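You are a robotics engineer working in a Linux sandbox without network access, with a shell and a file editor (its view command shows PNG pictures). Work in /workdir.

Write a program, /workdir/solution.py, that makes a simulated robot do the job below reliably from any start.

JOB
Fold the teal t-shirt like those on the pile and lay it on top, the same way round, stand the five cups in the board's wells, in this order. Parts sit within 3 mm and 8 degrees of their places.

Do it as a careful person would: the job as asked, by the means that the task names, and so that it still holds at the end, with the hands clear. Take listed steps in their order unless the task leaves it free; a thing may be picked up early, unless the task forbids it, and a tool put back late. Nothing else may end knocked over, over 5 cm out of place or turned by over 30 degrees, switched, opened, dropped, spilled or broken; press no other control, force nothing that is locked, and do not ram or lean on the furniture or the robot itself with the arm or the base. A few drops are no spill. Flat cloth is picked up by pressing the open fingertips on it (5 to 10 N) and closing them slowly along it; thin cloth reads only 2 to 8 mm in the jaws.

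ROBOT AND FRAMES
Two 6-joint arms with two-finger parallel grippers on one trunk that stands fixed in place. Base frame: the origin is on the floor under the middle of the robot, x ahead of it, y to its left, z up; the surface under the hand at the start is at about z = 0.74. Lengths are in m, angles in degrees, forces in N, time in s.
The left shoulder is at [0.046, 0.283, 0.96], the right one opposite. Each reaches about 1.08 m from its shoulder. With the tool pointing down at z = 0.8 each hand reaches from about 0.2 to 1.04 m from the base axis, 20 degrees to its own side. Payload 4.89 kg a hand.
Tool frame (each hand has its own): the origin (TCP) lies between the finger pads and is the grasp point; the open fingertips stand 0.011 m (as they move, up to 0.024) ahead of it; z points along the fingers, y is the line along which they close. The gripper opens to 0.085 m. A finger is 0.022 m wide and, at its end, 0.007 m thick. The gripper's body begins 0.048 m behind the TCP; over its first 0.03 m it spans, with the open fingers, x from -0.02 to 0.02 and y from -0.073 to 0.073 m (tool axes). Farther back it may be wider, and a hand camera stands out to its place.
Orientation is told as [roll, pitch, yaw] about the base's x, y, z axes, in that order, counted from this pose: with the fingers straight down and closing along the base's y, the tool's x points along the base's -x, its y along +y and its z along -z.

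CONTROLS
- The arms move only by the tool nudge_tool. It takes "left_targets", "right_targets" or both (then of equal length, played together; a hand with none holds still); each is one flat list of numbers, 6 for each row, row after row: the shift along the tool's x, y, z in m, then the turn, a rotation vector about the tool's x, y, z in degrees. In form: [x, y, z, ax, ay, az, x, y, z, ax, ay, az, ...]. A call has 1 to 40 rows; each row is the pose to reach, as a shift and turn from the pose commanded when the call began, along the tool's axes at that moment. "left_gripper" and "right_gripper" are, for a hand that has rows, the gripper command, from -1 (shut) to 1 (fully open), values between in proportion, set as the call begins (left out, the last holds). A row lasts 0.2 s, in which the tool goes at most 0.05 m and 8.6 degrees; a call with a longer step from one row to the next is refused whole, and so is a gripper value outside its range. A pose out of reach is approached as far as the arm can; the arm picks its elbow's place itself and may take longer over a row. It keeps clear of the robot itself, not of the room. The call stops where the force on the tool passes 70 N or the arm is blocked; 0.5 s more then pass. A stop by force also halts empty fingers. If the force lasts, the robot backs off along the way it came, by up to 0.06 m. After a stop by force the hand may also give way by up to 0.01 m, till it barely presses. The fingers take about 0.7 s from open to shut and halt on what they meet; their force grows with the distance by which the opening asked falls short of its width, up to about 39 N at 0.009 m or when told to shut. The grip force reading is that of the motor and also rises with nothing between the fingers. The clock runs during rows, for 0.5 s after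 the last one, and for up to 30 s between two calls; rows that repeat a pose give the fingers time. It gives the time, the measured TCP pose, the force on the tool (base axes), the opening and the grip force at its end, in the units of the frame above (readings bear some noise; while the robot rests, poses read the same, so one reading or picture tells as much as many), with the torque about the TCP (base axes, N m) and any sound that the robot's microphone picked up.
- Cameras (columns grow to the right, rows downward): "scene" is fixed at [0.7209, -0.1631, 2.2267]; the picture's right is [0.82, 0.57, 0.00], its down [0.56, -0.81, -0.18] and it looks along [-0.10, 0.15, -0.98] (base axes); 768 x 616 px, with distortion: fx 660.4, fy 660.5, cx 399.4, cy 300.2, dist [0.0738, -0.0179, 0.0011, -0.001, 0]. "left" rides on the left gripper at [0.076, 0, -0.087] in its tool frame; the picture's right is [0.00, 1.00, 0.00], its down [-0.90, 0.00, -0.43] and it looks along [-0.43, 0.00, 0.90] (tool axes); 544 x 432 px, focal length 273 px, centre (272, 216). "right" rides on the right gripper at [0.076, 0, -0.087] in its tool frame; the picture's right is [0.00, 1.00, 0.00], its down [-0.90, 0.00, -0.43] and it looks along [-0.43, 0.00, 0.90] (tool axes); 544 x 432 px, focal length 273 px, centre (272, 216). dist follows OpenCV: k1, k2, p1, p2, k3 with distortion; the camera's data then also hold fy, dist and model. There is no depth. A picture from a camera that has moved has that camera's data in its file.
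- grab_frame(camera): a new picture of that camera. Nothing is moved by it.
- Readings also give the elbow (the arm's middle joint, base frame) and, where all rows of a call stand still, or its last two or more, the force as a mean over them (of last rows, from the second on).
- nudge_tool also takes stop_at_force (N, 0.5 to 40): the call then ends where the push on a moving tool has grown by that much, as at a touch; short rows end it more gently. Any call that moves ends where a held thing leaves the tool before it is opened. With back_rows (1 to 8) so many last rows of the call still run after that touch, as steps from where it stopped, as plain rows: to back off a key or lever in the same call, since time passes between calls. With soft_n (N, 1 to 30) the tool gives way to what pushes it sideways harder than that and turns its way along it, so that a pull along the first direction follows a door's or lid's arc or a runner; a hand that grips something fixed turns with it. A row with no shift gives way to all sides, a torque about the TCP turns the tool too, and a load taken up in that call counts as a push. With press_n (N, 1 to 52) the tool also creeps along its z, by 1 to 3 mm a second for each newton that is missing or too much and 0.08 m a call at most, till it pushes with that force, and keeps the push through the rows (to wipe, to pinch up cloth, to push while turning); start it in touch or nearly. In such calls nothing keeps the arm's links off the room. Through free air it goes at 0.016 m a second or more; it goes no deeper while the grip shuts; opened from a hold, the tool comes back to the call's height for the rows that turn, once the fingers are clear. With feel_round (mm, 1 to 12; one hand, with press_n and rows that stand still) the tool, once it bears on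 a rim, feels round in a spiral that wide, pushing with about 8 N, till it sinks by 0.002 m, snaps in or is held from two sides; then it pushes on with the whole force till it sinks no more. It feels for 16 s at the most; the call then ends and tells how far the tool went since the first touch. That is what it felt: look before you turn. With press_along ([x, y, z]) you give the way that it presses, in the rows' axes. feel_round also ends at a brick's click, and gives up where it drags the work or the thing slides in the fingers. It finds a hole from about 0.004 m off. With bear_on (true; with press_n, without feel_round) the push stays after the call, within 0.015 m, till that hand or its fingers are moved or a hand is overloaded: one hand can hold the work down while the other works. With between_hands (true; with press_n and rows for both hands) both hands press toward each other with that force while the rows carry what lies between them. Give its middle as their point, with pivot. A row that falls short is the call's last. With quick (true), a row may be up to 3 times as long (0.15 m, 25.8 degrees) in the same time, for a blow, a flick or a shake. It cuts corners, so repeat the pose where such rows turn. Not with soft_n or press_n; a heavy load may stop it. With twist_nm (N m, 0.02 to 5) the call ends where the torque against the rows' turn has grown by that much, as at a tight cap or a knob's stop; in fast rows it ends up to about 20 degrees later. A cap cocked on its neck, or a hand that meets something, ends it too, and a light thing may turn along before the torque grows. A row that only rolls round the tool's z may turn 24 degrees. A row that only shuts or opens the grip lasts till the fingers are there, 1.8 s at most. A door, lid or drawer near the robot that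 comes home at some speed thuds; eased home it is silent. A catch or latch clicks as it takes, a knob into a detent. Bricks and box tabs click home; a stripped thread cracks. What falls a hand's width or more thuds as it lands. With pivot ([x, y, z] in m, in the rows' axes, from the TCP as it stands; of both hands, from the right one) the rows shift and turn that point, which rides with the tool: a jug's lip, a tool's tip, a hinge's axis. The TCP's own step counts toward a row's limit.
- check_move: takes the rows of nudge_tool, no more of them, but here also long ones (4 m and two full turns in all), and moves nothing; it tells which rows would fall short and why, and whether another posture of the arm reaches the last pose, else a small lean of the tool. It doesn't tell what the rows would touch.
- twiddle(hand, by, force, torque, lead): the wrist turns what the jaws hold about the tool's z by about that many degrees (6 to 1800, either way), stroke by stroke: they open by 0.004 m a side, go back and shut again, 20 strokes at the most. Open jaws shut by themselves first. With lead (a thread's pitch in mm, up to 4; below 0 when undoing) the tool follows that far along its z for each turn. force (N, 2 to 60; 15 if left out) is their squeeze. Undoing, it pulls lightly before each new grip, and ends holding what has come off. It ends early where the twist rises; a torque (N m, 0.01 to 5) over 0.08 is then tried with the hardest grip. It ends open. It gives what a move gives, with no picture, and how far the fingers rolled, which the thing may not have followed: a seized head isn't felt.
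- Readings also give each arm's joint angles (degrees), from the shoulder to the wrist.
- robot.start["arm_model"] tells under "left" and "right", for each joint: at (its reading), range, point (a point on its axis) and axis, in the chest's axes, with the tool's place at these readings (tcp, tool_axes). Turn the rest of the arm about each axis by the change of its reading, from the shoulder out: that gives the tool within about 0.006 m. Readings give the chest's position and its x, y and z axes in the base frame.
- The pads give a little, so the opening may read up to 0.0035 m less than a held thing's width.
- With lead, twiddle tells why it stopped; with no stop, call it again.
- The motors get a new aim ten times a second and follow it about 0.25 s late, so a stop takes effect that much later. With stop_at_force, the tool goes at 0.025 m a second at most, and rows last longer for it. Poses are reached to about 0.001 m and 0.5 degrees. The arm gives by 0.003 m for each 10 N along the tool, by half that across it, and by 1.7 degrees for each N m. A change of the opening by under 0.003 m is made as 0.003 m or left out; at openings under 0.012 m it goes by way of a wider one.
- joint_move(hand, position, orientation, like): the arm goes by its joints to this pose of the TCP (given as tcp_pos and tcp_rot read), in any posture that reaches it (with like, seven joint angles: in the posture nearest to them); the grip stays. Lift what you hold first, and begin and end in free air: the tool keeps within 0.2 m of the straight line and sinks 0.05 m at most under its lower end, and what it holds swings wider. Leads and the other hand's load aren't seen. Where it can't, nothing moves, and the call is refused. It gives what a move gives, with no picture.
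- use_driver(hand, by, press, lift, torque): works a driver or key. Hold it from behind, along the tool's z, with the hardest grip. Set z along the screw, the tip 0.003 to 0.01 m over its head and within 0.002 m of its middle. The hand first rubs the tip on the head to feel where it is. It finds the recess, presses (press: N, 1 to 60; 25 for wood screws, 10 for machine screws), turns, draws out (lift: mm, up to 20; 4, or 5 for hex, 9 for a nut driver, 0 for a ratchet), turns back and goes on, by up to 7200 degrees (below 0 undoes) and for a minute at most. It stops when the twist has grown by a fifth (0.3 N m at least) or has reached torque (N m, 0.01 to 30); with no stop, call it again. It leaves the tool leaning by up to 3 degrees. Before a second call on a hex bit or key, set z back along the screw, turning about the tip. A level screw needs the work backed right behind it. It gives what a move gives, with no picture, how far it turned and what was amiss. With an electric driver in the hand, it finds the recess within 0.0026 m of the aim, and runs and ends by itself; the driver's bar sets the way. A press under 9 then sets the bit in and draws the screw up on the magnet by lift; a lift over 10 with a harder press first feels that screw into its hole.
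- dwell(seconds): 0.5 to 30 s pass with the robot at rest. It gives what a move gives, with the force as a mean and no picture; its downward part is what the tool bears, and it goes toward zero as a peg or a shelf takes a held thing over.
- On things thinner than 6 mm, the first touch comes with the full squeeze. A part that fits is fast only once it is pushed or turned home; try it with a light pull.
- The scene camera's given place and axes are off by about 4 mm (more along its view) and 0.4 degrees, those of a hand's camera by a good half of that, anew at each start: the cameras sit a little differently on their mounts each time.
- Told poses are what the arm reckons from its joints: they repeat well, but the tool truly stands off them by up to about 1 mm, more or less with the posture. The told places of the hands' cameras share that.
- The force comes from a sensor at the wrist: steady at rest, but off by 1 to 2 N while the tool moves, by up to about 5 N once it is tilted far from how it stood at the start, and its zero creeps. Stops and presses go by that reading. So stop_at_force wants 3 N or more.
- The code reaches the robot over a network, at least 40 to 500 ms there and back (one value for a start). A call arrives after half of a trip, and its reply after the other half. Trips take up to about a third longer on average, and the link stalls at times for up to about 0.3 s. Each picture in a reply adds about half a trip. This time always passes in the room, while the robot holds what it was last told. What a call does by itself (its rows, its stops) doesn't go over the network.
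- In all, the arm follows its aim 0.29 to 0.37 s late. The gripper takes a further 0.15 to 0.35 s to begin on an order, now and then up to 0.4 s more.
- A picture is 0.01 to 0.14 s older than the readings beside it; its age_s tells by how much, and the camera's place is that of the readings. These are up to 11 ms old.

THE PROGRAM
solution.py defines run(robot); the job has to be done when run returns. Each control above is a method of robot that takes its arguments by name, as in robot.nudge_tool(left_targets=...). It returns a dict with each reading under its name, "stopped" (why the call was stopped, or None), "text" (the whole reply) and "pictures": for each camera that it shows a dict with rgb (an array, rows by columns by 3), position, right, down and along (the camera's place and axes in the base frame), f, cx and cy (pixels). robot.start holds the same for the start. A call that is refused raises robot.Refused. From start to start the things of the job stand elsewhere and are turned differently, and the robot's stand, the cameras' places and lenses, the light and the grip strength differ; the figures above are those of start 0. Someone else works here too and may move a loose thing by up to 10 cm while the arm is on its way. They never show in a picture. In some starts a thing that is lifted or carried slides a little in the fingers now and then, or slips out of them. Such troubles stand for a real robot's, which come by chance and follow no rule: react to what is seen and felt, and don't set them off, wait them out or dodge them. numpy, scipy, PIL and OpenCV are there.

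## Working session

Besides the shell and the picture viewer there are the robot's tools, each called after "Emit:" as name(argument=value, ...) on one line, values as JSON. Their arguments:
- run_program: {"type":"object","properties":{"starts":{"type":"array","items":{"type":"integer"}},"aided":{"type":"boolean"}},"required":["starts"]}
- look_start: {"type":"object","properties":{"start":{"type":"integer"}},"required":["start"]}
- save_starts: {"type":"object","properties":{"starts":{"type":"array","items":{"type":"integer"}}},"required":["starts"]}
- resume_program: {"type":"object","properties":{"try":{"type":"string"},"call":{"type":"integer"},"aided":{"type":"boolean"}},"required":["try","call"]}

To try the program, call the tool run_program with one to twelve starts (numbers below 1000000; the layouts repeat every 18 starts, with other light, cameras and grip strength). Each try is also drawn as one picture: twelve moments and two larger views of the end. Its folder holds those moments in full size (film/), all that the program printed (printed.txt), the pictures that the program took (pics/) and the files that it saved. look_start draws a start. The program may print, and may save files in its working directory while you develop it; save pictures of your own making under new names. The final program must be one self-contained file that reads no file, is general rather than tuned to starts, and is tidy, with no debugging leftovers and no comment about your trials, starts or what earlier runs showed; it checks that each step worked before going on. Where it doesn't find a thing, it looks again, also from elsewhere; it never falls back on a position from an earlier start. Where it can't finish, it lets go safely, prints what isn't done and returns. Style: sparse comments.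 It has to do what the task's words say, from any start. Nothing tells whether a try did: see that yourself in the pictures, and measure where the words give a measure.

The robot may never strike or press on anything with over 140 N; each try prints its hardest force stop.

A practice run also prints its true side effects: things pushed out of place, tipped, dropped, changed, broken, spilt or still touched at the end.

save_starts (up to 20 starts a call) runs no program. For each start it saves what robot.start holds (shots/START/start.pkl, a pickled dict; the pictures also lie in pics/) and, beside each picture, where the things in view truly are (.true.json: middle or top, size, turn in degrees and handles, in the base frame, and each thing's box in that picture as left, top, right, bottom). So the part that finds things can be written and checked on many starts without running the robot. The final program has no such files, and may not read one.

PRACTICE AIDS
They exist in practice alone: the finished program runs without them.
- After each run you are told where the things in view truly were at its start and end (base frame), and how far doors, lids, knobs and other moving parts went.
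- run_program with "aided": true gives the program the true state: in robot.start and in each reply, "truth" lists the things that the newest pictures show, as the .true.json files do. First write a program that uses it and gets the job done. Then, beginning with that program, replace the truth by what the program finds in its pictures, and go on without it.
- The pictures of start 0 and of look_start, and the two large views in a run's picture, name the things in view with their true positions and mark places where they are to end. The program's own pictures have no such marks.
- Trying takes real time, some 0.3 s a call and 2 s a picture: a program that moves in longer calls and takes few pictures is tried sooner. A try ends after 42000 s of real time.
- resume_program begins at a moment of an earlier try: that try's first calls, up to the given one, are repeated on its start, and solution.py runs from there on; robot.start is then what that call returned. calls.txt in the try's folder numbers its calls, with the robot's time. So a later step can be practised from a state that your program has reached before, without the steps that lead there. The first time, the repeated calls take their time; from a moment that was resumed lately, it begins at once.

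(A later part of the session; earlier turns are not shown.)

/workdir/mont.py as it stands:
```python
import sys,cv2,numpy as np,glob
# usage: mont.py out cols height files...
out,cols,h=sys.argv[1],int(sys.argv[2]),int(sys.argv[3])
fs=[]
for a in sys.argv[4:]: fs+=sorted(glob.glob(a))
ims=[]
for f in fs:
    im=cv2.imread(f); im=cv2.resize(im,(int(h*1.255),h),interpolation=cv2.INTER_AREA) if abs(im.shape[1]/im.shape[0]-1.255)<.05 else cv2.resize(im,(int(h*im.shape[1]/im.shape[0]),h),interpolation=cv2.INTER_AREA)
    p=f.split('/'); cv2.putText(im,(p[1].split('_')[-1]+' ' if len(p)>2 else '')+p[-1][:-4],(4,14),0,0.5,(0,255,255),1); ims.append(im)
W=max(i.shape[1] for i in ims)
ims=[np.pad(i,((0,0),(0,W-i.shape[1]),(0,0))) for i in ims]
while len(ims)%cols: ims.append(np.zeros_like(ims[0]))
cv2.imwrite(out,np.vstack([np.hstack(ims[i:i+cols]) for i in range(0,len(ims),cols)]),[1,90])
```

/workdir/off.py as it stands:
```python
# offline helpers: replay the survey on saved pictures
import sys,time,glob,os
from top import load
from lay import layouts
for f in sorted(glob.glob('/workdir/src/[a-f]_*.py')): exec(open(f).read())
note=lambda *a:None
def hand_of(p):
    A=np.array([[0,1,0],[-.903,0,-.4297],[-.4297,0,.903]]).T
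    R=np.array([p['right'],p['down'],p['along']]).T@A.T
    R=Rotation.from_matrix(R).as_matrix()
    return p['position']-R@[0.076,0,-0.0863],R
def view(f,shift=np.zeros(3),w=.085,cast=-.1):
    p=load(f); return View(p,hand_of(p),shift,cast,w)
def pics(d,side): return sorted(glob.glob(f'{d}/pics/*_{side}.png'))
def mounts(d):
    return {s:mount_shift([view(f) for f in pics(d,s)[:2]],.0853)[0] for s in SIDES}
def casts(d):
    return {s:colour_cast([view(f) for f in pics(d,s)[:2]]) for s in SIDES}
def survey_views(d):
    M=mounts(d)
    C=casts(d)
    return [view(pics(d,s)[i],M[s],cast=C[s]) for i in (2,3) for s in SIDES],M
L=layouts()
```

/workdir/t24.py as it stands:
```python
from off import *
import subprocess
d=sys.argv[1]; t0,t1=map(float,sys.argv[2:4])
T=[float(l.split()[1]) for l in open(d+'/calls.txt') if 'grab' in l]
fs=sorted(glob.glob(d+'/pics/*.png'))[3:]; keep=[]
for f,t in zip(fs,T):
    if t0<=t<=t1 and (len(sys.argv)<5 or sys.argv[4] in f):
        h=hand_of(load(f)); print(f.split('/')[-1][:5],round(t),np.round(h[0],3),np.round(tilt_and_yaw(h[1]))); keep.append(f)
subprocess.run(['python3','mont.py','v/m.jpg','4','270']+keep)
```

```bash
cd /workdir; python3 t24.py runs/061_start402 680 891 left; awk '$2>680' runs/061_start402/calls.txt | cut -c1-130 | head -130
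```

```text
416_l 682 [0.726 0.116 1.193] [ -0.  -1. -25.]
419_l 691 [0.815 0.363 0.94 ] [  8.   8. -47.]
436_l 722 [0.737 0.371 0.854] [-0. -0. 42.]
440_l 727 [ 0.625 -0.044  0.854] [-0. -0.  2.]
447_l 742 [0.732 0.375 0.801] [ 0.  0. 42.]
455_l 752 [0.778 0.418 1.091] [ 0. 11.  0.]
458_l 754 [0.726 0.116 1.193] [ -1.  -1. -25.]
461_l 764 [0.813 0.363 0.94 ] [  8.   8. -47.]
464_l 768 [0.716 0.402 0.854] [ 0. -0. 32.]
468_l 773 [0.793 0.288 0.854] [ 0. -0. 40.]
475_l 785 [0.713 0.408 0.801] [ 0.  0. 31.]
484_l 799 [0.791 0.38  0.94 ] [ 10.   6. -58.]
510_l 851 [0.791 0.38  0.94 ] [  9.   6. -58.]
513_l 855 [0.672 0.375 0.854] [ 0.  0. 32.]
517_l 860 [ 0.625 -0.045  0.854] [-0. -0.  0.]
524_l 874 [0.667 0.381 0.801] [-0. -0. 32.]
533_l 888 [0.791 0.38  0.94 ] [  9.   6. -58.]
366 681.7 s nudge_tool
367 681.9 s grab_frame
368 682.3 s grab_frame
369 690.4 s nudge_tool
370 690.6 s grab_frame
371 693.6 s nudge_tool
372 694.9 s nudge_tool
373 695.1 s grab_frame
374 696.8 s nudge_tool
375 700.3 s nudge_tool
376 702.1 s nudge_tool
377 703.6 s nudge_tool
378 708.6 s nudge_tool
379 711.1 s nudge_tool
380 714.6 s nudge_tool
381 716.3 s nudge_tool
382 717.6 s nudge_tool
383 718.6 s nudge_tool
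384 720.9 s nudge_tool
385 722.1 s nudge_tool
386 722.4 s grab_frame
387 723.7 s nudge_tool
388 725.5 s nudge_tool
389 726.8 s nudge_tool
390 727.0 s grab_frame
391 728.7 s nudge_tool
392 732.2 s nudge_tool
393 734.1 s nudge_tool
394 735.6 s nudge_tool
395 739.8 s nudge_tool
396 741.5 s nudge_tool
397 741.7 s grab_frame
398 743.9 s nudge_tool
399 745.2 s nudge_tool
400 746.6 s nudge_tool
401 748.4 s nudge_tool
402 749.7 s nudge_tool
403 751.5 s nudge_tool
404 751.8 s grab_frame
405 752.1 s grab_frame
406 753.9 s nudge_tool
407 754.2 s grab_frame
408 754.5 s grab_frame
409 763.7 s nudge_tool
410 763.9 s grab_frame
411 766.9 s nudge_tool
412 768.2 s nudge_tool
413 768.4 s grab_frame
414 769.7 s nudge_tool
415 771.2 s nudge_tool
416 772.5 s nudge_tool
417 772.7 s grab_frame
418 774.4 s nudge_tool
419 777.9 s nudge_tool
420 779.8 s nudge_tool
421 781.2 s nudge_tool
422 782.9 s nudge_tool
423 784.6 s nudge_tool
424 784.8 s grab_frame
425 788.4 s nudge_tool
426 790.1 s nudge_tool
427 792.1 s nudge_tool
428 794.0 s nudge_tool
429 795.3 s nudge_tool
430 796.4 s nudge_tool
431 798.4 s nudge_tool
432 798.6 s grab_frame
433 801.4 s nudge_tool
434 802.7 s nudge_tool
435 802.9 s grab_frame
436 805.0 s nudge_tool
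437 808.5 s nudge_tool
438 810.4 s nudge_tool
439 811.8 s nudge_tool
440 815.3 s nudge_tool
441 817.8 s nudge_tool
442 821.3 s nudge_tool
443 823.2 s nudge_tool
444 824.5 s nudge_tool
445 826.7 s nudge_tool
446 830.2 s nudge_tool
447 831.9 s nudge_tool
448 833.4 s nudge_tool
449 836.8 s nudge_tool
450 838.1 s nudge_tool
451 840.4 s nudge_tool
452 843.8 s nudge_tool
453 845.7 s nudge_tool
454 846.9 s nudge_tool
455 848.1 s nudge_tool
456 850.6 s nudge_tool
457 850.9 s grab_frame
458 853.7 s nudge_tool
459 855.0 s nudge_tool
460 855.2 s grab_frame
461 856.5 s nudge_tool
462 858.4 s nudge_tool
463 859.6 s nudge_tool
464 859.9 s grab_frame
465 861.7 s nudge_tool
466 865.2 s nudge_tool
467 867.1 s nudge_tool
468 868.5 s nudge_tool
469 872.6 s nudge_tool
470 874.3 s nudge_tool
471 874.5 s grab_frame
472 878.0 s nudge_tool
473 879.7 s nudge_tool
474 881.8 s nudge_tool
475 883.4 s nudge_tool
476 884.7 s nudge_tool
477 885.8 s nudge_tool
478 887.9 s nudge_tool
479 888.1 s grab_frame
480 890.8 s nudge_tool
```

View /workdir/v/m.jpg

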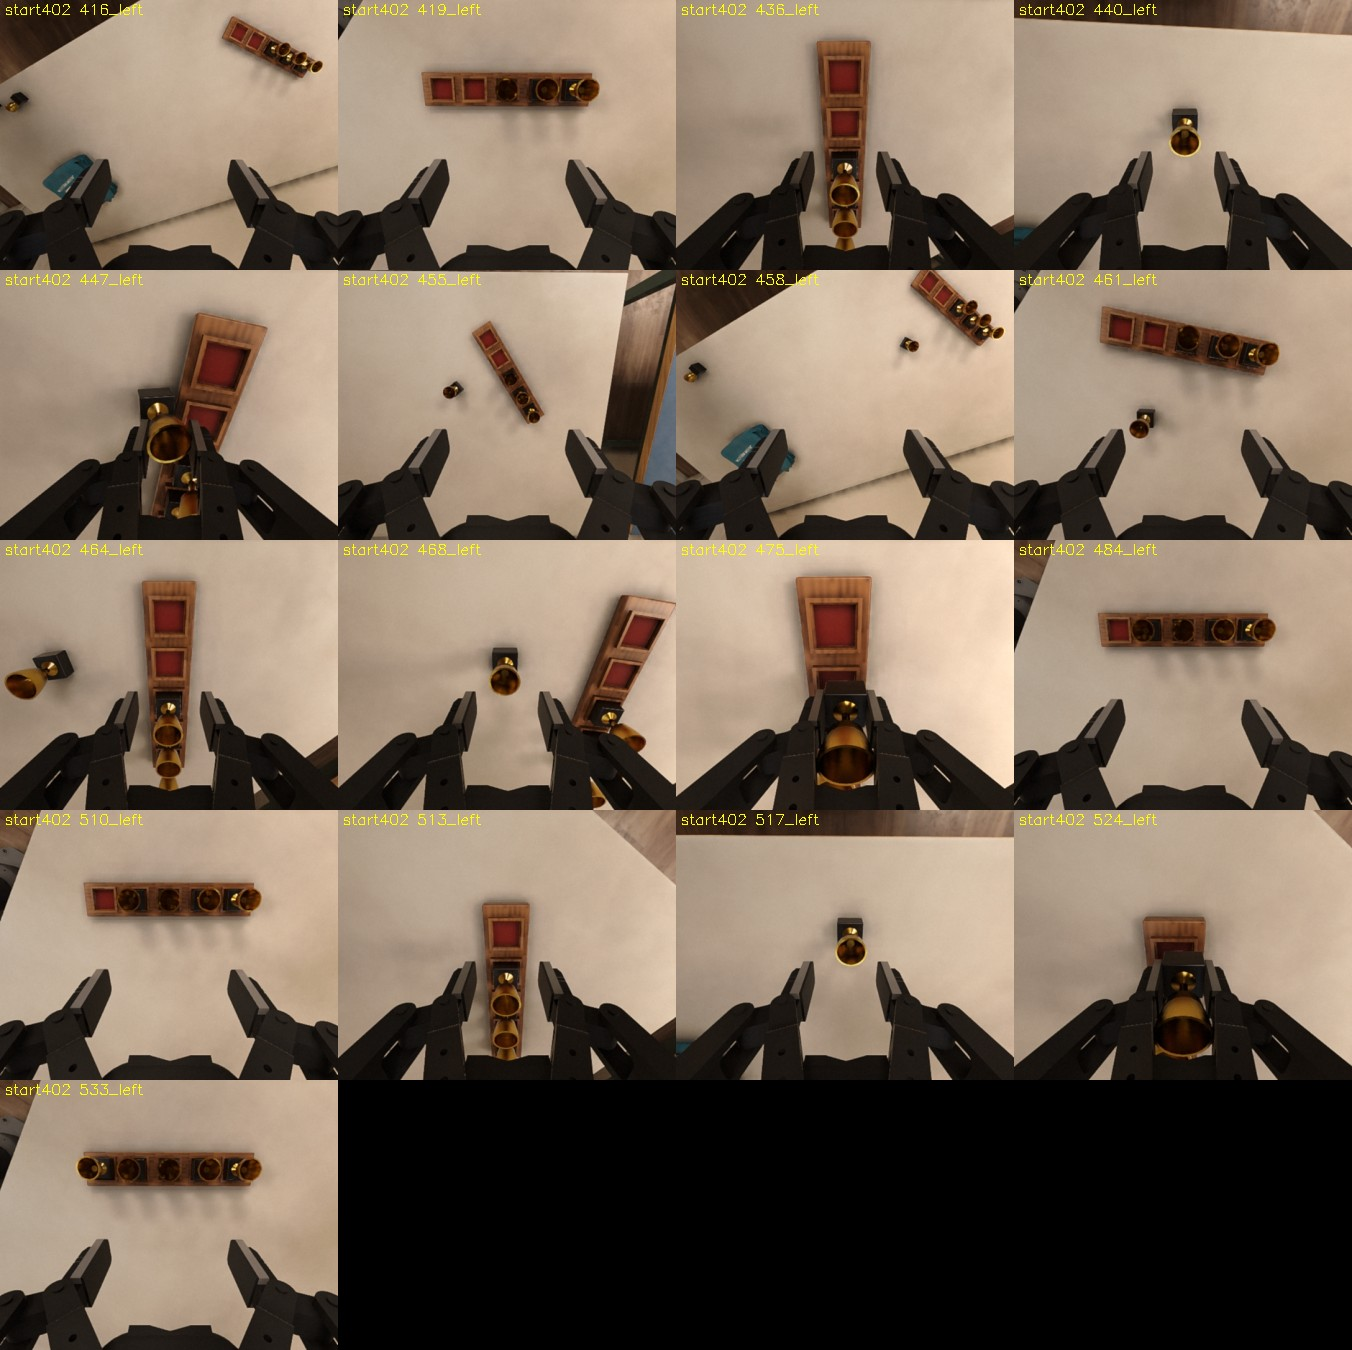

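```bash
cd /workdir && cat src/e_cups.py src/d_scene.py
```

```text
# Cups. Each is (x, y, heading, whether it lies).

CUP_OPEN, CUP_SQUEEZE = 0.048, 0.02
GRIP_HEIGHT, LOW, HOVER, SUNK, BESIDE = 0.0045, 0.032, 0.085, 0.0035, 0.068
WELL_TRIES = 0.0013 * np.array([(0, 0), (1, 0), (-1, 0), (0, 1), (0, -1), (2, 0), (-2, 0)])


def cup_pose(spot, yaw, z=TABLE, lean=0.0):
    """The pose of a hand on the plinth of a cup that stands at this spot and height."""
    return at_tip(np.array([*spot[:2], z + GRIP_HEIGHT]), tool(yaw, lean))


def well_lean(well):
    return next((lean for lean in (0, 12) if reaches("left", [cup_pose(well, well[2], TABLE + HOVER, lean)])), 24)


class Cups:
    def __init__(self, rig, scene):
        self.rig, self.scene = rig, scene
        self.grasps, self.failed, self.missing = {}, [], 5

    def cloth_gap(self, cup, yaw):
        """How far the space between the open fingers around a cup stays from the shirt."""
        return outside((*cup[:2], yaw), (0.011, CUP_OPEN / 2), self.scene.cloth).min(initial=1)

    def grip_yaw(self, side, cup, lean=0.0):
        """The room that the best way to take a plinth leaves, and that way."""
        ways, others = [(-1, 0)], self.scene.obstacles(cup)
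        for yaw in wrap(cup[2] + np.arange(0, 360, 180 if cup[3] else 90)):
            poses = [cup_pose(cup, yaw, TABLE + up, lean) for up in (0, LOW, HOVER)]
            if abs(yaw) <= 135 and reaches(side, poses):
                failed = sum(apart(cup, spot) < 0.02 and abs(wrap(yaw - way)) < 30 for spot, way in self.failed)
                gap = min(0.012, room(poses, CUP_OPEN, others), 1.5 * self.cloth_gap(cup, yaw) - 0.006)
                ways.append((gap - 2e-5 * abs(yaw) - 0.005 * failed, yaw))
        return max(ways)

    def holds(self, side):
        return self.rig.width(side) > CUP_SQUEEZE + 0.0015

    def check_hold(self, side):
        if abs(self.rig.width(side) - self.grasps[side]) > 0.0006:
            raise Trouble("a cup slipped in the fingers")

    def lower(self, side, pose, step=0.0012):
        """Sink toward the pose until something is met; tells whether it was."""
        before = self.rig.force(side)[2]
        stopped = self.rig.go({side: pose}, step=step, stop_at_force=4)
        return bool(stopped) or self.rig.force(side)[2] - before > 3.5

    def let_go(self, side):
        self.grasps.pop(side, None)
        self.rig.grip([side], max(CUP_OPEN, self.rig.width(side) + 0.018))
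        self.rig.shift([side], HOVER * UP)

    def take(self, side, pose):
        rig = self.rig
        rig.go({side: moved(pose, 0.064 * UP)}, hold=1)
        if self.lower(side, pose, 0.005):
            raise Trouble("the fingers met something on the way to a cup")
        rig.grip([side], CUP_SQUEEZE)
        self.grasps[side] = rig.width(side)
        if not self.holds(side) or rig.shift([side], LOW * UP, step=0.016):
            raise Trouble("the fingers did not keep a cup")

    def pick(self, side, cup, lean=0.0):
        """Aim at a cup from just above it and lift it; gives it as it was found."""
        rig, scene = self.rig, self.scene
        yaw = self.grip_yaw(side, cup, lean)[1]
        self.failed.append((cup, yaw))
        for _ in range(4):
            if rig.travel(PARKED | {side: cup_pose(cup, yaw, TABLE + HOVER, lean)}, CUP_OPEN):
                break
            seen = find_cups(rig.look(side), lambda spot: apart(spot, cup) < 0.035 + 0.05 * cup[3], 0.35)
            found = min((other for other, _ in seen), key=lambda other: apart(other, cup), default=None)
            if found is None or found[3] != cup[3] or apart(found, cup) > 0.025:
                note("unseen", np.round(cup, 3), None if found is None else np.round(found, 3))
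                break
            scene.forget(cup)
            turn = wrap(found[2] - yaw, 180 if cup[3] else 90)
            if apart(found, cup) < 0.006 and abs(turn) < 15:
                over_cloth = self.cloth_gap(found, yaw + turn) < 0.001
                self.take(side, cup_pose(found, yaw + turn, TABLE + 0.005 * over_cloth, lean))
                self.failed.pop()
                return found
            cup, yaw = found, self.grip_yaw(side, found, lean)[1]
            scene.cups.append(cup)
        raise Trouble("a cup is no longer where it was")

    def carry(self, side, goal):
        """Take the held cup to a pose, low over the table where a way is clear."""
        rig, others = self.rig, self.scene.obstacles()
        start = rig.aim[side]
        wanted = min(0.012, room([start, goal], 0.03, others) - 0.001)
        detours = [moved(blend(start, goal, t), off * heading(bearing(goal[0] - start[0]) + 90))
                   for off in (0.05, -0.05, 0.1, -0.1, 0.16, -0.16) for t in (0.5, 0.85, 0.15, 1, 0)]
        for way in [[start, goal]] + [[start, via, goal] for via in detours if self.scene.on_table(via[0])]:
            poses = [blend(a, b, t) for a, b in zip(way, way[1:]) for t in np.linspace(0, 1, 30)]
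            if room(poses, 0.03, others) > wanted and reaches(side, poses[::5]):
                stopped = rig.follow({side: way[1:]}, step=0.025, hold=1)
                break
        else:
            note("high carry")
            stopped = rig.travel({side: goal}, gently=True)
        if stopped:
            raise Trouble("a cup was lost on its way")

    def set_down(self, side, spot, turn=0.0):
        """Put the held cup on the table, however far it hangs out of the fingers."""
        R = spin(z=turn) @ self.rig.aim[side][1]
        low, near, down = (at_tip(np.array([*spot[:2], TABLE + GRIP_HEIGHT + up]), R) for up in (LOW, 0.012, -0.004))
        self.carry(side, low)
        if not self.lower(side, near, 0.003):
            self.lower(side, down)
        self.let_go(side)

    def move(self, side, cup, spot):
        cup = self.pick(side, cup)
        self.set_down(side, spot)
        self.scene.cups.append(np.array([*spot, *cup[2:]]))
        return self.scene.cups[-1]

    def stand_up(self, side, cup):
        """Bring a fallen cup to the middle, take it aslant and turn it upright."""
        rig, scene = self.rig, self.scene

        def roomy(spot):
            poses = [cup_pose(spot, yaw, TABLE, 45) for yaw in (90, -90)]
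            return reaches(side, poses) and room(poses, CUP_OPEN, scene.obstacles(cup)) > 0.015

        spot = scene.free_spot(scene.middle, cup, roomy)
        cup = self.pick(side, cup)
        yaw = tilt_and_yaw(rig.aim[side][1])[2]
        across = np.copysign(90, yaw)
        self.set_down(side, spot, across - yaw)
        axis = heading(cup[2] + across - yaw)
        lean = -45 * np.sign(axis @ heading(across))
        tip = np.array([*spot, TABLE + 0.003])
        self.take(side, at_tip(tip + 0.0023 * axis, tool(across, lean)))
        rig.go({side: at_tip(tip + LOW * UP, tool(across, -lean))})
        self.set_down(side, spot)
        scene.cups.append(np.array([*spot, across, 0]))

    def beside_board(self, pose):
        board = self.scene.board
        if board is None or outside(board, BOARD_HALF, pose[0]) > 0.03:
            return pose
        across = np.copysign(BESIDE, local(board, self.scene.middle)[1]) - local(board, pose[0])[1]
        return moved(pose, across * heading(board[2] + 90))

    def put_down(self):
        """Free the hands of any cup."""
        rig = self.rig
        for side in list(self.grasps):
            if self.holds(side):
                clear = raised(side, rig.aim[side], TABLE + TIP + GRIP_HEIGHT + LOW + 0.005)
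                rig.follow({side: [clear, self.beside_board(clear)]}, step=0.015)
                with contextlib.suppress(Trouble):
                    self.set_down(side, self.scene.free_spot(
                        rig.aim[side][0], None, lambda spot: reaches(side, [cup_pose(spot, 0, CRUISE)])))
            if side in self.grasps:
                self.let_go(side)

    def recover(self):
        self.put_down()
        self.scene.find_cups(self.missing)
        note("cups", np.round(self.scene.cups, 2).tolist())

    def first_to_go(self, cup):
        """The cup itself, or a neighbour that stands where a finger has to go and is easier to take."""
        hand = [cup_pose(cup, self.grip_yaw("right", cup)[1])]
        hindering = [other for other in self.scene.cups if room(hand, CUP_OPEN, np.array(footprint(other))) < 0.001]
        return max([cup] + hindering, key=lambda c: self.grip_yaw("right", c)[0])

    def clear_away(self, in_the_way):
        """Move aside the cups that would be hit."""
        def free(spot):
            there = [part - cup[:2] + spot for part in footprint(cup)]
            return not any(in_the_way(part, 0.02) for part in there) and reaches("right", [cup_pose(spot, 0, CRUISE)])

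        for _ in range(12):
            blocking = [cup for cup in self.scene.cups if any(in_the_way(part, 0.0) for part in footprint(cup))]
            if not blocking:
                return
            cup = self.first_to_go(max(blocking, key=lambda c: self.grip_yaw("right", c)))
            try:
                self.move("right", cup, self.scene.free_spot(cup, cup, free))
            except Trouble as trouble:
                note(trouble, self.rig.width("right"), self.rig.last["stopped"])
                self.recover()
        raise Trouble("a cup stays in the way")

    def seat(self, cup, empty):
        """Sight the farthest empty well, then fetch the cup and stand it there."""
        rig, scene, i = self.rig, self.scene, max(empty)
        well = well_at(scene.board, i)
        lean = well_lean(well)

        def over(z, off=(0, 0)):
            return cup_pose(place(well, off), well[2], z, lean)

        rig.travel(PARKED | {"left": over(TABLE + HOVER)}, CUP_OPEN)
        sighted = rig.look("left")
        board, score = fit_wells(sighted, scene.board, [j for j in empty if i - j < 3])
        if score < 0.2 or apart(well_at(board, i), well) > 0.015:
            raise Trouble("the board is no longer where it was")
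        well[:2] = well_at(board, i)[:2]
        if felt_shows(sighted, well) < 0.7:
            raise Trouble("a well is not empty")
        self.pick("left", cup, lean)
        self.carry("left", self.beside_board(over(TABLE + LOW)))
        self.check_hold("left")
        rig.go({"left": over(TABLE + LOW, (0, 0.007))}, step=0.025, hold=1)
        self.check_hold("left")
        gone = change(sighted, rig.look("left", holding=True), "wood", place(well, (0, 0), WELL_FLOOR))
        # The cup may hang lower than it was gripped, so the rim's height is felt.
        if gone > 0.1 or not self.lower("left", over(WELL_RIM - SUNK, (0, 0.007))):
            note("gone", gone)
            raise Trouble("the board is no longer where it was")
        rim = WELL_RIM + rig.pose("left")[0][2] - over(WELL_RIM)[0][2]
        for off in WELL_TRIES:
            lifted = moved(rig.aim["left"], (over(rim + 0.003)[0][2] - rig.aim["left"][0][2]) * UP)
            rig.follow({"left": [lifted, over(rim + 0.003, off)]}, hold=2)
            self.check_hold("left")
            missed = self.lower("left", over(rim - SUNK, off))
            if missed: note("tap", i, missed, round(gone, 2), round(float(rig.force("left")[2]), 1), round(1000 * (rim - WELL_RIM), 1))
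            if not missed:
                return self.let_go("left")
        raise Trouble("a cup would not sink into its well")

    def take_back(self, i):
        """Take a cup that sits badly off its well and stand it on the table."""
        well = well_at(self.scene.board, i)
        pose = cup_pose(well, well[2], WELL_RIM - 0.003, well_lean(well))
        self.rig.travel(PARKED | {"left": moved(pose, HOVER * UP)}, OPEN)
        self.take("left", pose)
        self.recover()

    def fill_one(self, empty):
        scene = self.scene
        if not scene.cups:
            raise Trouble("no loose cup is in sight")
        rooms = {(side, k): self.grip_yaw(side, cup)[0] + 0.002 * cup[1] + (side == "left") * (0.004 - (cup[1] < -0.25))
                 for side in SIDES for k, cup in enumerate(scene.cups)}
        side, k = max(rooms, key=rooms.get)
        cup = scene.cups[k]
        if cup[3]:
            return self.stand_up(side, cup)
        if side == "right" or self.grip_yaw("left", cup, well_lean(well_at(scene.board, max(empty))))[0] < 0.002:
            cup = self.move(side, cup, scene.free_spot(scene.middle, cup, lambda spot: all(
                reaches(hand, [cup_pose(spot, 0, CRUISE)]) for hand in SIDES)))
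        self.seat(cup, empty)

    def fill_wells(self):
        for _ in range(20):
            try:
                empty, amiss = self.scene.read_board()
                self.missing = len(empty)
                if amiss:
                    note("amiss", amiss)
                    self.take_back(amiss[0])
                elif empty:
                    self.fill_one(empty)
                else:
                    return
            except Trouble as trouble:
                note(trouble, self.rig.width("left"), self.rig.width("right"), self.rig.last["stopped"])
                self.recover()
        raise Trouble("not every well holds a cup")


# The table as it is known

LOOKOUTS = [{"left": ((0.72, 0.42), 0.45, 0), "right": ((0.6, -0.36), 0.48, 0)},
            {"left": ((0.76, 0.1), 0.55, -25), "right": ((0.84, -0.3), 0.42, 0)},
            {"left": ((0.58, 0.4), 0.55, 10), "right": ((0.6, -0.1), 0.45, 25)},
            {"left": ((0.9, 0.4), 0.5, 0), "right": ((0.7, -0.5), 0.45, -20)}]


def posts(thing, half):
    """A rectangular thing as a fence of cup-sized posts."""
    return list(border(place(thing, box(half[0] - 0.017, half[1] - 0.017))[:, :2], 10)[0])


def footprint(cup):
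    return [cup[:2]] + [place(cup, (0.04, 0))[:2]] * int(cup[3])


class Scene:
    def __init__(self, rig):
        self.rig = rig
        self.shirt = self.pile = self.board = self.table = self.middle = None
        self.cups, self.seated, self.cloth = [], [], np.zeros((0, 3))
        self.pile_outline, self.pile_top = FOLDED, PILE_TOP

    def tour(self):
        """Yield the views that have been gathered, after each pair of lookouts."""
        views = []
        for stop in LOOKOUTS:
            self.rig.travel({side: lookout(side, *stop[side]) for side in SIDES}, OPEN)
            views += [self.rig.look(side) for side in SIDES]
            if len(views) > 2:
                yield views

    def calibrate(self):
        rig = self.rig
        first = {side: rig.view(side, rig.robot.start) for side in SIDES}
        rig.travel({side: lookout(side, *LOOKOUTS[0][side]) for side in SIDES}, OPEN)
        for side in SIDES:
            views = [first[side], rig.look(side)]
            rig.cast[side] = colour_cast(views)
            shift, score = mount_shift(views, rig.width(side))
            if score > 0.3:
                rig.mount[side] = shift

    def survey(self):
        self.calibrate()
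        for views in self.tour():
            cloth = evidence(views, "teal", TABLE)
            self.shirt, shirt_score = fit_outline(views, "teal", SHIRT, search(cloth, SHIRT), TABLE + 0.002)
            cloth = evidence(views, "teal", PILE_TOP)
            cloth[painted(place(self.shirt, SHIRT), GRID[0, 0], cloth.shape) > 0] = -1
            self.pile, pile_score = fit_pile(views[1::2], FOLDED, search(cloth, FOLDED), PILE_TOP)
            self.board, board_score = find_board(views[::2])
            self.cups = self.loose_cups(views[1::2])[:5]
            if min(shirt_score, pile_score, board_score) > 0.3 and len(self.cups) == 5:
                break
        if min(shirt_score, pile_score) < 0.25:
            raise Trouble("the flat shirt or its pile is not in sight")
        if board_score < 0.3:
            self.board = None
        top = cv2.morphologyEx((evidence(views, "wood", TABLE) < -0.2).astype(np.uint8), cv2.MORPH_CLOSE, np.ones((25, 25)))
        inner = cv2.erode(top, np.ones((21, 21)), borderValue=0) * (GRID[..., 0] > self.shirt[0] - 0.02)
        self.table = GRID[::3, ::3, :2][inner[::3, ::3] > 0]
        self.middle = np.array([self.shirt[0] + 0.05, -0.04])

    def find_pile(self):
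        """Look at the pile from above, and again if it has moved."""
        for distance in (0.4, 0.4, 0.5):
            view = self.rig.look_at("right", self.pile, distance, self.pile[2])
            cloth = evidence([view], "teal", self.pile_top)
            cloth[outside(self.pile, PILE_HALF, GRID) > 0.11] = 0
            guess = search(cloth, self.pile_outline, self.pile[2] + np.arange(-40, 41, 5))
            pile, score = fit_pile([view], self.pile_outline, guess, self.pile_top)
            if score > 0.3:
                near, self.pile = apart(pile, self.pile) < 0.04, np.array([*pile[:2], wrap(pile[2])])
                if near:
                    return
        raise Trouble("the pile is not in sight")

    def read_board(self):
        """Look at the board; gives the empty wells, and those where two looks agree that a cup sits badly."""
        doubted = []
        for turn in (0, 25, -25, 0, 25, -25):
            if self.board is None:
                self.board = next((board for board, score in map(find_board, self.tour()) if score > 0.3), None)
            if self.board is None:
                break
            view = self.rig.look_at("left", self.board, 0.3, wrap(self.board[2] + 90, 180) + turn)
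            known, (board, score) = self.board, find_board([view], [self.board])
            board[2] = known[2] + wrap(board[2] - known[2], 180)
            self.board = board if score > 0.3 else None
            if score > 0.3 and apart(board, known) < 0.03:
                empty = [i for i in range(5)
                         if felt_shows(view, well_at(board, i)) > 0.7 and bowl_shows(view, well_at(board, i)) < 0.15]
                if len(empty) > 1:
                    self.board = fit_wells(view, board, empty)[0]
                wells = {i: well_at(self.board, i) for i in range(5) if i not in empty}
                self.seated = [well[:2] for well in wells.values()]
                self.cups = [cup for cup in self.cups if outside(self.board, BOARD_HALF, cup) > 0.005]
                amiss = [i for i, well in wells.items() if bowl_shows(view, well) < 0.12]
                if amiss or not empty: note("board", empty, [round(float(bowl_shows(view, well)), 2) for well in wells.values()])
                if set(amiss) <= set(doubted):
                    return empty, amiss
                doubted = amiss
        raise Trouble("the board is not in sight")

    def loose_cups(self, views):
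        fits = distinct([found for view in views for found in find_cups(view)])
        return [cup for cup, _ in fits if outside(self.pile, PILE_HALF, cup) > 0.005
                and (self.board is None or outside(self.board, BOARD_HALF, cup) > 0.005)]

    def find_cups(self, count):
        for views in self.tour():
            self.cups = self.loose_cups(views)
            if len(self.cups) >= count:
                break

    def forget(self, cup):
        self.cups = [other for other in self.cups if apart(other, cup) > 0.02]

    def obstacles(self, but=None):
        """Where things stand up from the table, as cup-sized posts."""
        cups = [part for cup in self.cups if but is None or apart(cup, but) > 0.02 for part in footprint(cup)]
        board = [] if self.board is None else posts(self.board, BOARD_HALF)
        return np.array(cups + self.seated + board + posts(self.pile, PILE_HALF))

    def on_table(self, spot):
        return np.linalg.norm(self.table - spot[:2], axis=1).min() < 0.02

    def free_spot(self, wish, cup, allowed):
        """The nearest place to the wish that leaves room for a hand around a cup."""
        others = np.vstack([self.obstacles(cup), self.cloth[::40, :2]])
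        for spot in self.table[np.argsort(np.linalg.norm(self.table - wish[:2], axis=1))]:
            if np.linalg.norm(others - spot, axis=1).min() > 0.075 and outside(self.pile, PILE_HALF, spot) and allowed(spot):
                return spot
        raise Trouble("there is no free place for a cup")
```

```bash
cd /workdir && python3 mont.py v/m.jpg 2 640 runs/061_start402/pics/447_left.png runs/061_start402/pics/475_left.png; ls runs/061_start402/pics | grep png | sed -n '/43[0-9]/,/45[6-9]/p'; cat runs/061_start402/pics/447_left.json; cat src/c_rig.py
```

```text
436_left.png
440_left.png
447_left.png
455_left.png
456_right.png
{"position": [0.6762, 0.3231, 0.887], "right": [-0.6721, 0.7405, 0.0041], "down": [0.6695, 0.6052, 0.4306], "along": [0.3163, 0.2922, -0.9025], "f": 273.1, "cx": 272.0, "cy": 216.0, "age_s": 0.031}

# Moving. A pose is (TCP position, tool axes).

SHOULDER = {"left": np.array([0.06, 0.42, 0.96]), "right": np.array([0.06, -0.42, 0.96])}
PARKED = {side: (np.array([0.48, 0.52 * m, 1.0]), DOWN) for side, m in SIDES.items()}
LENS = np.array([0.076, 0.0, -0.087])
TIP, OPEN, CRUISE, FULL_STRETCH = 0.024, 0.085, 0.89, 0.8


def tool(yaw=0.0, lean=0.0):
    """Fingers down, leant so that they point along the yaw."""
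    return spin(z=yaw) @ spin(y=-lean) @ DOWN


def at_tip(tip, R):
    """The pose that has the lowest corner of the shut fingertips at the height of tip."""
    return tip - TIP * R[:, 2] + 0.011 * abs(R[2, 0]) * UP, R


def moved(pose, by):
    return pose[0] + by, pose[1]


def tilt_and_yaw(R):
    axis = np.cross(-UP, R[:, 2])
    sine = np.linalg.norm(axis)
    tilt = axis / max(sine, 1e-9) * np.degrees(np.arctan2(sine, -R[2, 2]))
    return np.array([tilt[0], tilt[1], bearing((spin(*tilt).T @ R @ DOWN)[:, 0])])


def blend(a, b, t):
    x, y, yaw = (1 - t) * tilt_and_yaw(a[1]) + t * tilt_and_yaw(b[1])
    return a[0] + t * (b[0] - a[0]), spin(x, y) @ tool(yaw)


def stretch(side, pose):
    """The distance from shoulder to wrist that the pose needs."""
    p, R = pose
    wrist = p - 0.242 * R[:, 2] - SHOULDER[side]
    out = heading(bearing(wrist) + SIDES[side] * np.degrees(np.arcsin(min(1, 0.134 / np.hypot(*wrist[:2])))))
    wrist = wrist - 0.1 * unit(np.cross(R[:, 2], np.cross(UP, out)))
    return np.hypot(wrist @ out, wrist[2])


def reaches(side, poses):
    return all(stretch(side, pose) <= FULL_STRETCH for pose in poses)


def raised(side, pose, z=CRUISE):
    pose = moved(pose, max(0, z - pose[0][2]) * UP)
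    while stretch(side, pose) > FULL_STRETCH + 0.005:
        pose = moved(pose, 0.005 * heading(bearing(SHOULDER[side] - pose[0])))
    return pose


def lookout(side, spot, distance, yaw=0.0):
    """The steepest reachable pose that shows the spot clear of the fingers."""
    for tilt in range(0, 60, 3):
        R = tool(yaw, tilt - 11)
        pose = np.array([*spot[:2], TABLE]) - distance * tool(yaw, tilt)[:, 2] - R @ LENS, R
        if stretch(side, pose) < FULL_STRETCH - 0.02:
            break
    return raised(side, pose)


def room(poses, width, cups):
    """The least gap between standing cups and the hand, taken as a set of balls."""
    finger = [(width / 2 + 0.002, 0.014, 0.01), (width / 2 + 0.004, -0.005, 0.012),
              (width / 2 + 0.014, -0.03, 0.016), (0.048 + 0.1 * width, -0.062, 0.018)]
    balls = np.array([(0, m * y, z, r) for y, z, r in finger for m in (1, -1)]
                     + [(0, 0, -0.08, 0.036), (0, 0, -0.13, 0.045), (0.076, 0, -0.097, 0.032),
                        (0, 0, -0.19, 0.05), (0, 0, -0.245, 0.062)])
    centres = np.array([p + balls[:, :3] @ R.T for p, R in poses])
    beside = np.maximum(np.linalg.norm(centres[..., None, :2] - cups, axis=-1).min(-1) - 0.017, 0)
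    above = np.maximum(centres[..., 2] - TABLE - CUP_TALL, 0)
    return (np.hypot(beside, above) - balls[:, 3]).min()


class Rig:
    def __init__(self, robot):
        self.robot, self.last = robot, robot.start
        self.aim = {side: self.pose(side) for side in SIDES}
        self.mount, self.cast = {side: np.zeros(3) for side in SIDES}, {side: -0.1 for side in SIDES}

    def pose(self, side):
        R = Rotation.from_euler("xyz", self.last[side + "_tcp_rot"], degrees=True).as_matrix()
        return np.array(self.last[side + "_tcp_pos"], float), R @ DOWN

    def width(self, side):
        return self.last[side + "_gripper_width"]

    def force(self, side):
        return np.array(self.last[side + "_ft_force"], float)

    def look(self, side, holding=False):
        return self.view(side, self.robot.grab_frame(camera=side), holding)

    def view(self, side, reply, holding=False):
        opening = 0 if holding else self.width(side)
        return View(reply["pictures"][side], self.pose(side), self.mount[side], self.cast[side], opening)

    def send(self, rows, grip, settled, options):
        args = dict(options)
        for side, poses in rows.items():
            p0, R0 = self.aim[side]
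            args[side + "_targets"] = [float(x) for p, R in poses for x in (*(R0.T @ (p - p0)), *turn_of(R0.T @ R))]
            if grip is not None:
                args[side + "_gripper"] = float(np.clip(2 * grip / OPEN - 1, -1, 1))
        self.last = self.robot.nudge_tool(**args)
        for side, poses in rows.items():
            astray = np.linalg.norm(self.pose(side)[0] - poses[-1][0]) > 0.008
            unsure = settled or astray or self.last["stopped"] or "press_n" in options
            self.aim[side] = self.pose(side) if unsure else poses[-1]
        return self.last["stopped"]

    def follow(self, paths, grip=None, step=0.045, turn=8.0, hold=0, **options):
        """Run the hands through equally long lists of poses; tells why they stopped early, if they did."""
        rows, now = {side: [] for side in paths}, {side: self.aim[side] for side in paths}
        for goals in zip(*paths.values()):
            count = 1
            for side, goal in zip(paths, goals):
                x, y, yaw = tilt_and_yaw(goal[1]) - tilt_and_yaw(now[side][1])
                count = max(count, np.linalg.norm(goal[0] - now[side][0]) / step, (np.hypot(x, y) + abs(yaw)) / turn)
            for side, goal in zip(paths, goals):
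                rows[side] += [blend(now[side], goal, t) for t in np.linspace(0, 1, int(np.ceil(count)) + 1)[1:]]
                now[side] = goal
        rows = {side: poses + poses[-1:] * hold for side, poses in rows.items()}
        total = max(map(len, rows.values()))
        for i in range(0, total, 40):
            part = {side: poses[i:i + 40] for side, poses in rows.items()}
            stopped = self.send(part, grip if i == 0 else None, hold and i + 40 >= total, options)
            if stopped:
                return stopped
        return None

    def go(self, goals, **options):
        return self.follow({side: [pose] for side, pose in goals.items()}, **options)

    def shift(self, sides, by, **options):
        return self.go({side: moved(self.aim[side], by) for side in sides}, **options)

    def grip(self, sides, width):
        self.shift(sides, np.zeros(3), grip=width, hold=1)

    def travel(self, goals, grip=None, gently=False):
        """Go up, across and down, clear of all that stands on the table."""
        if any(self.aim[side][0][2] < CRUISE - 0.01 for side in goals):
            self.go({side: raised(side, self.aim[side]) for side in goals})
        over = {side: raised(side, pose) for side, pose in goals.items()}
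        pace = {} if gently else dict(step=0.11, turn=22.0, quick=True)
        stopped = self.go(over, grip=grip, hold=1, **pace)
        if not stopped and any(np.linalg.norm(over[side][0] - goals[side][0]) > 0.001 for side in goals):
            stopped = self.go(goals, hold=1)
        return stopped

    def park(self, *sides):
        self.travel({side: PARKED[side] for side in sides}, OPEN)

    def look_at(self, side, spot, distance, yaw=0.0):
        goals = PARKED | {side: lookout(side, spot, distance, yaw)}
        if self.travel(goals, OPEN):
            for hand in sorted(SIDES, key=lambda hand: hand == side):
                self.travel({hand: goals[hand]}, OPEN, gently=True)
        return self.look(side)
```

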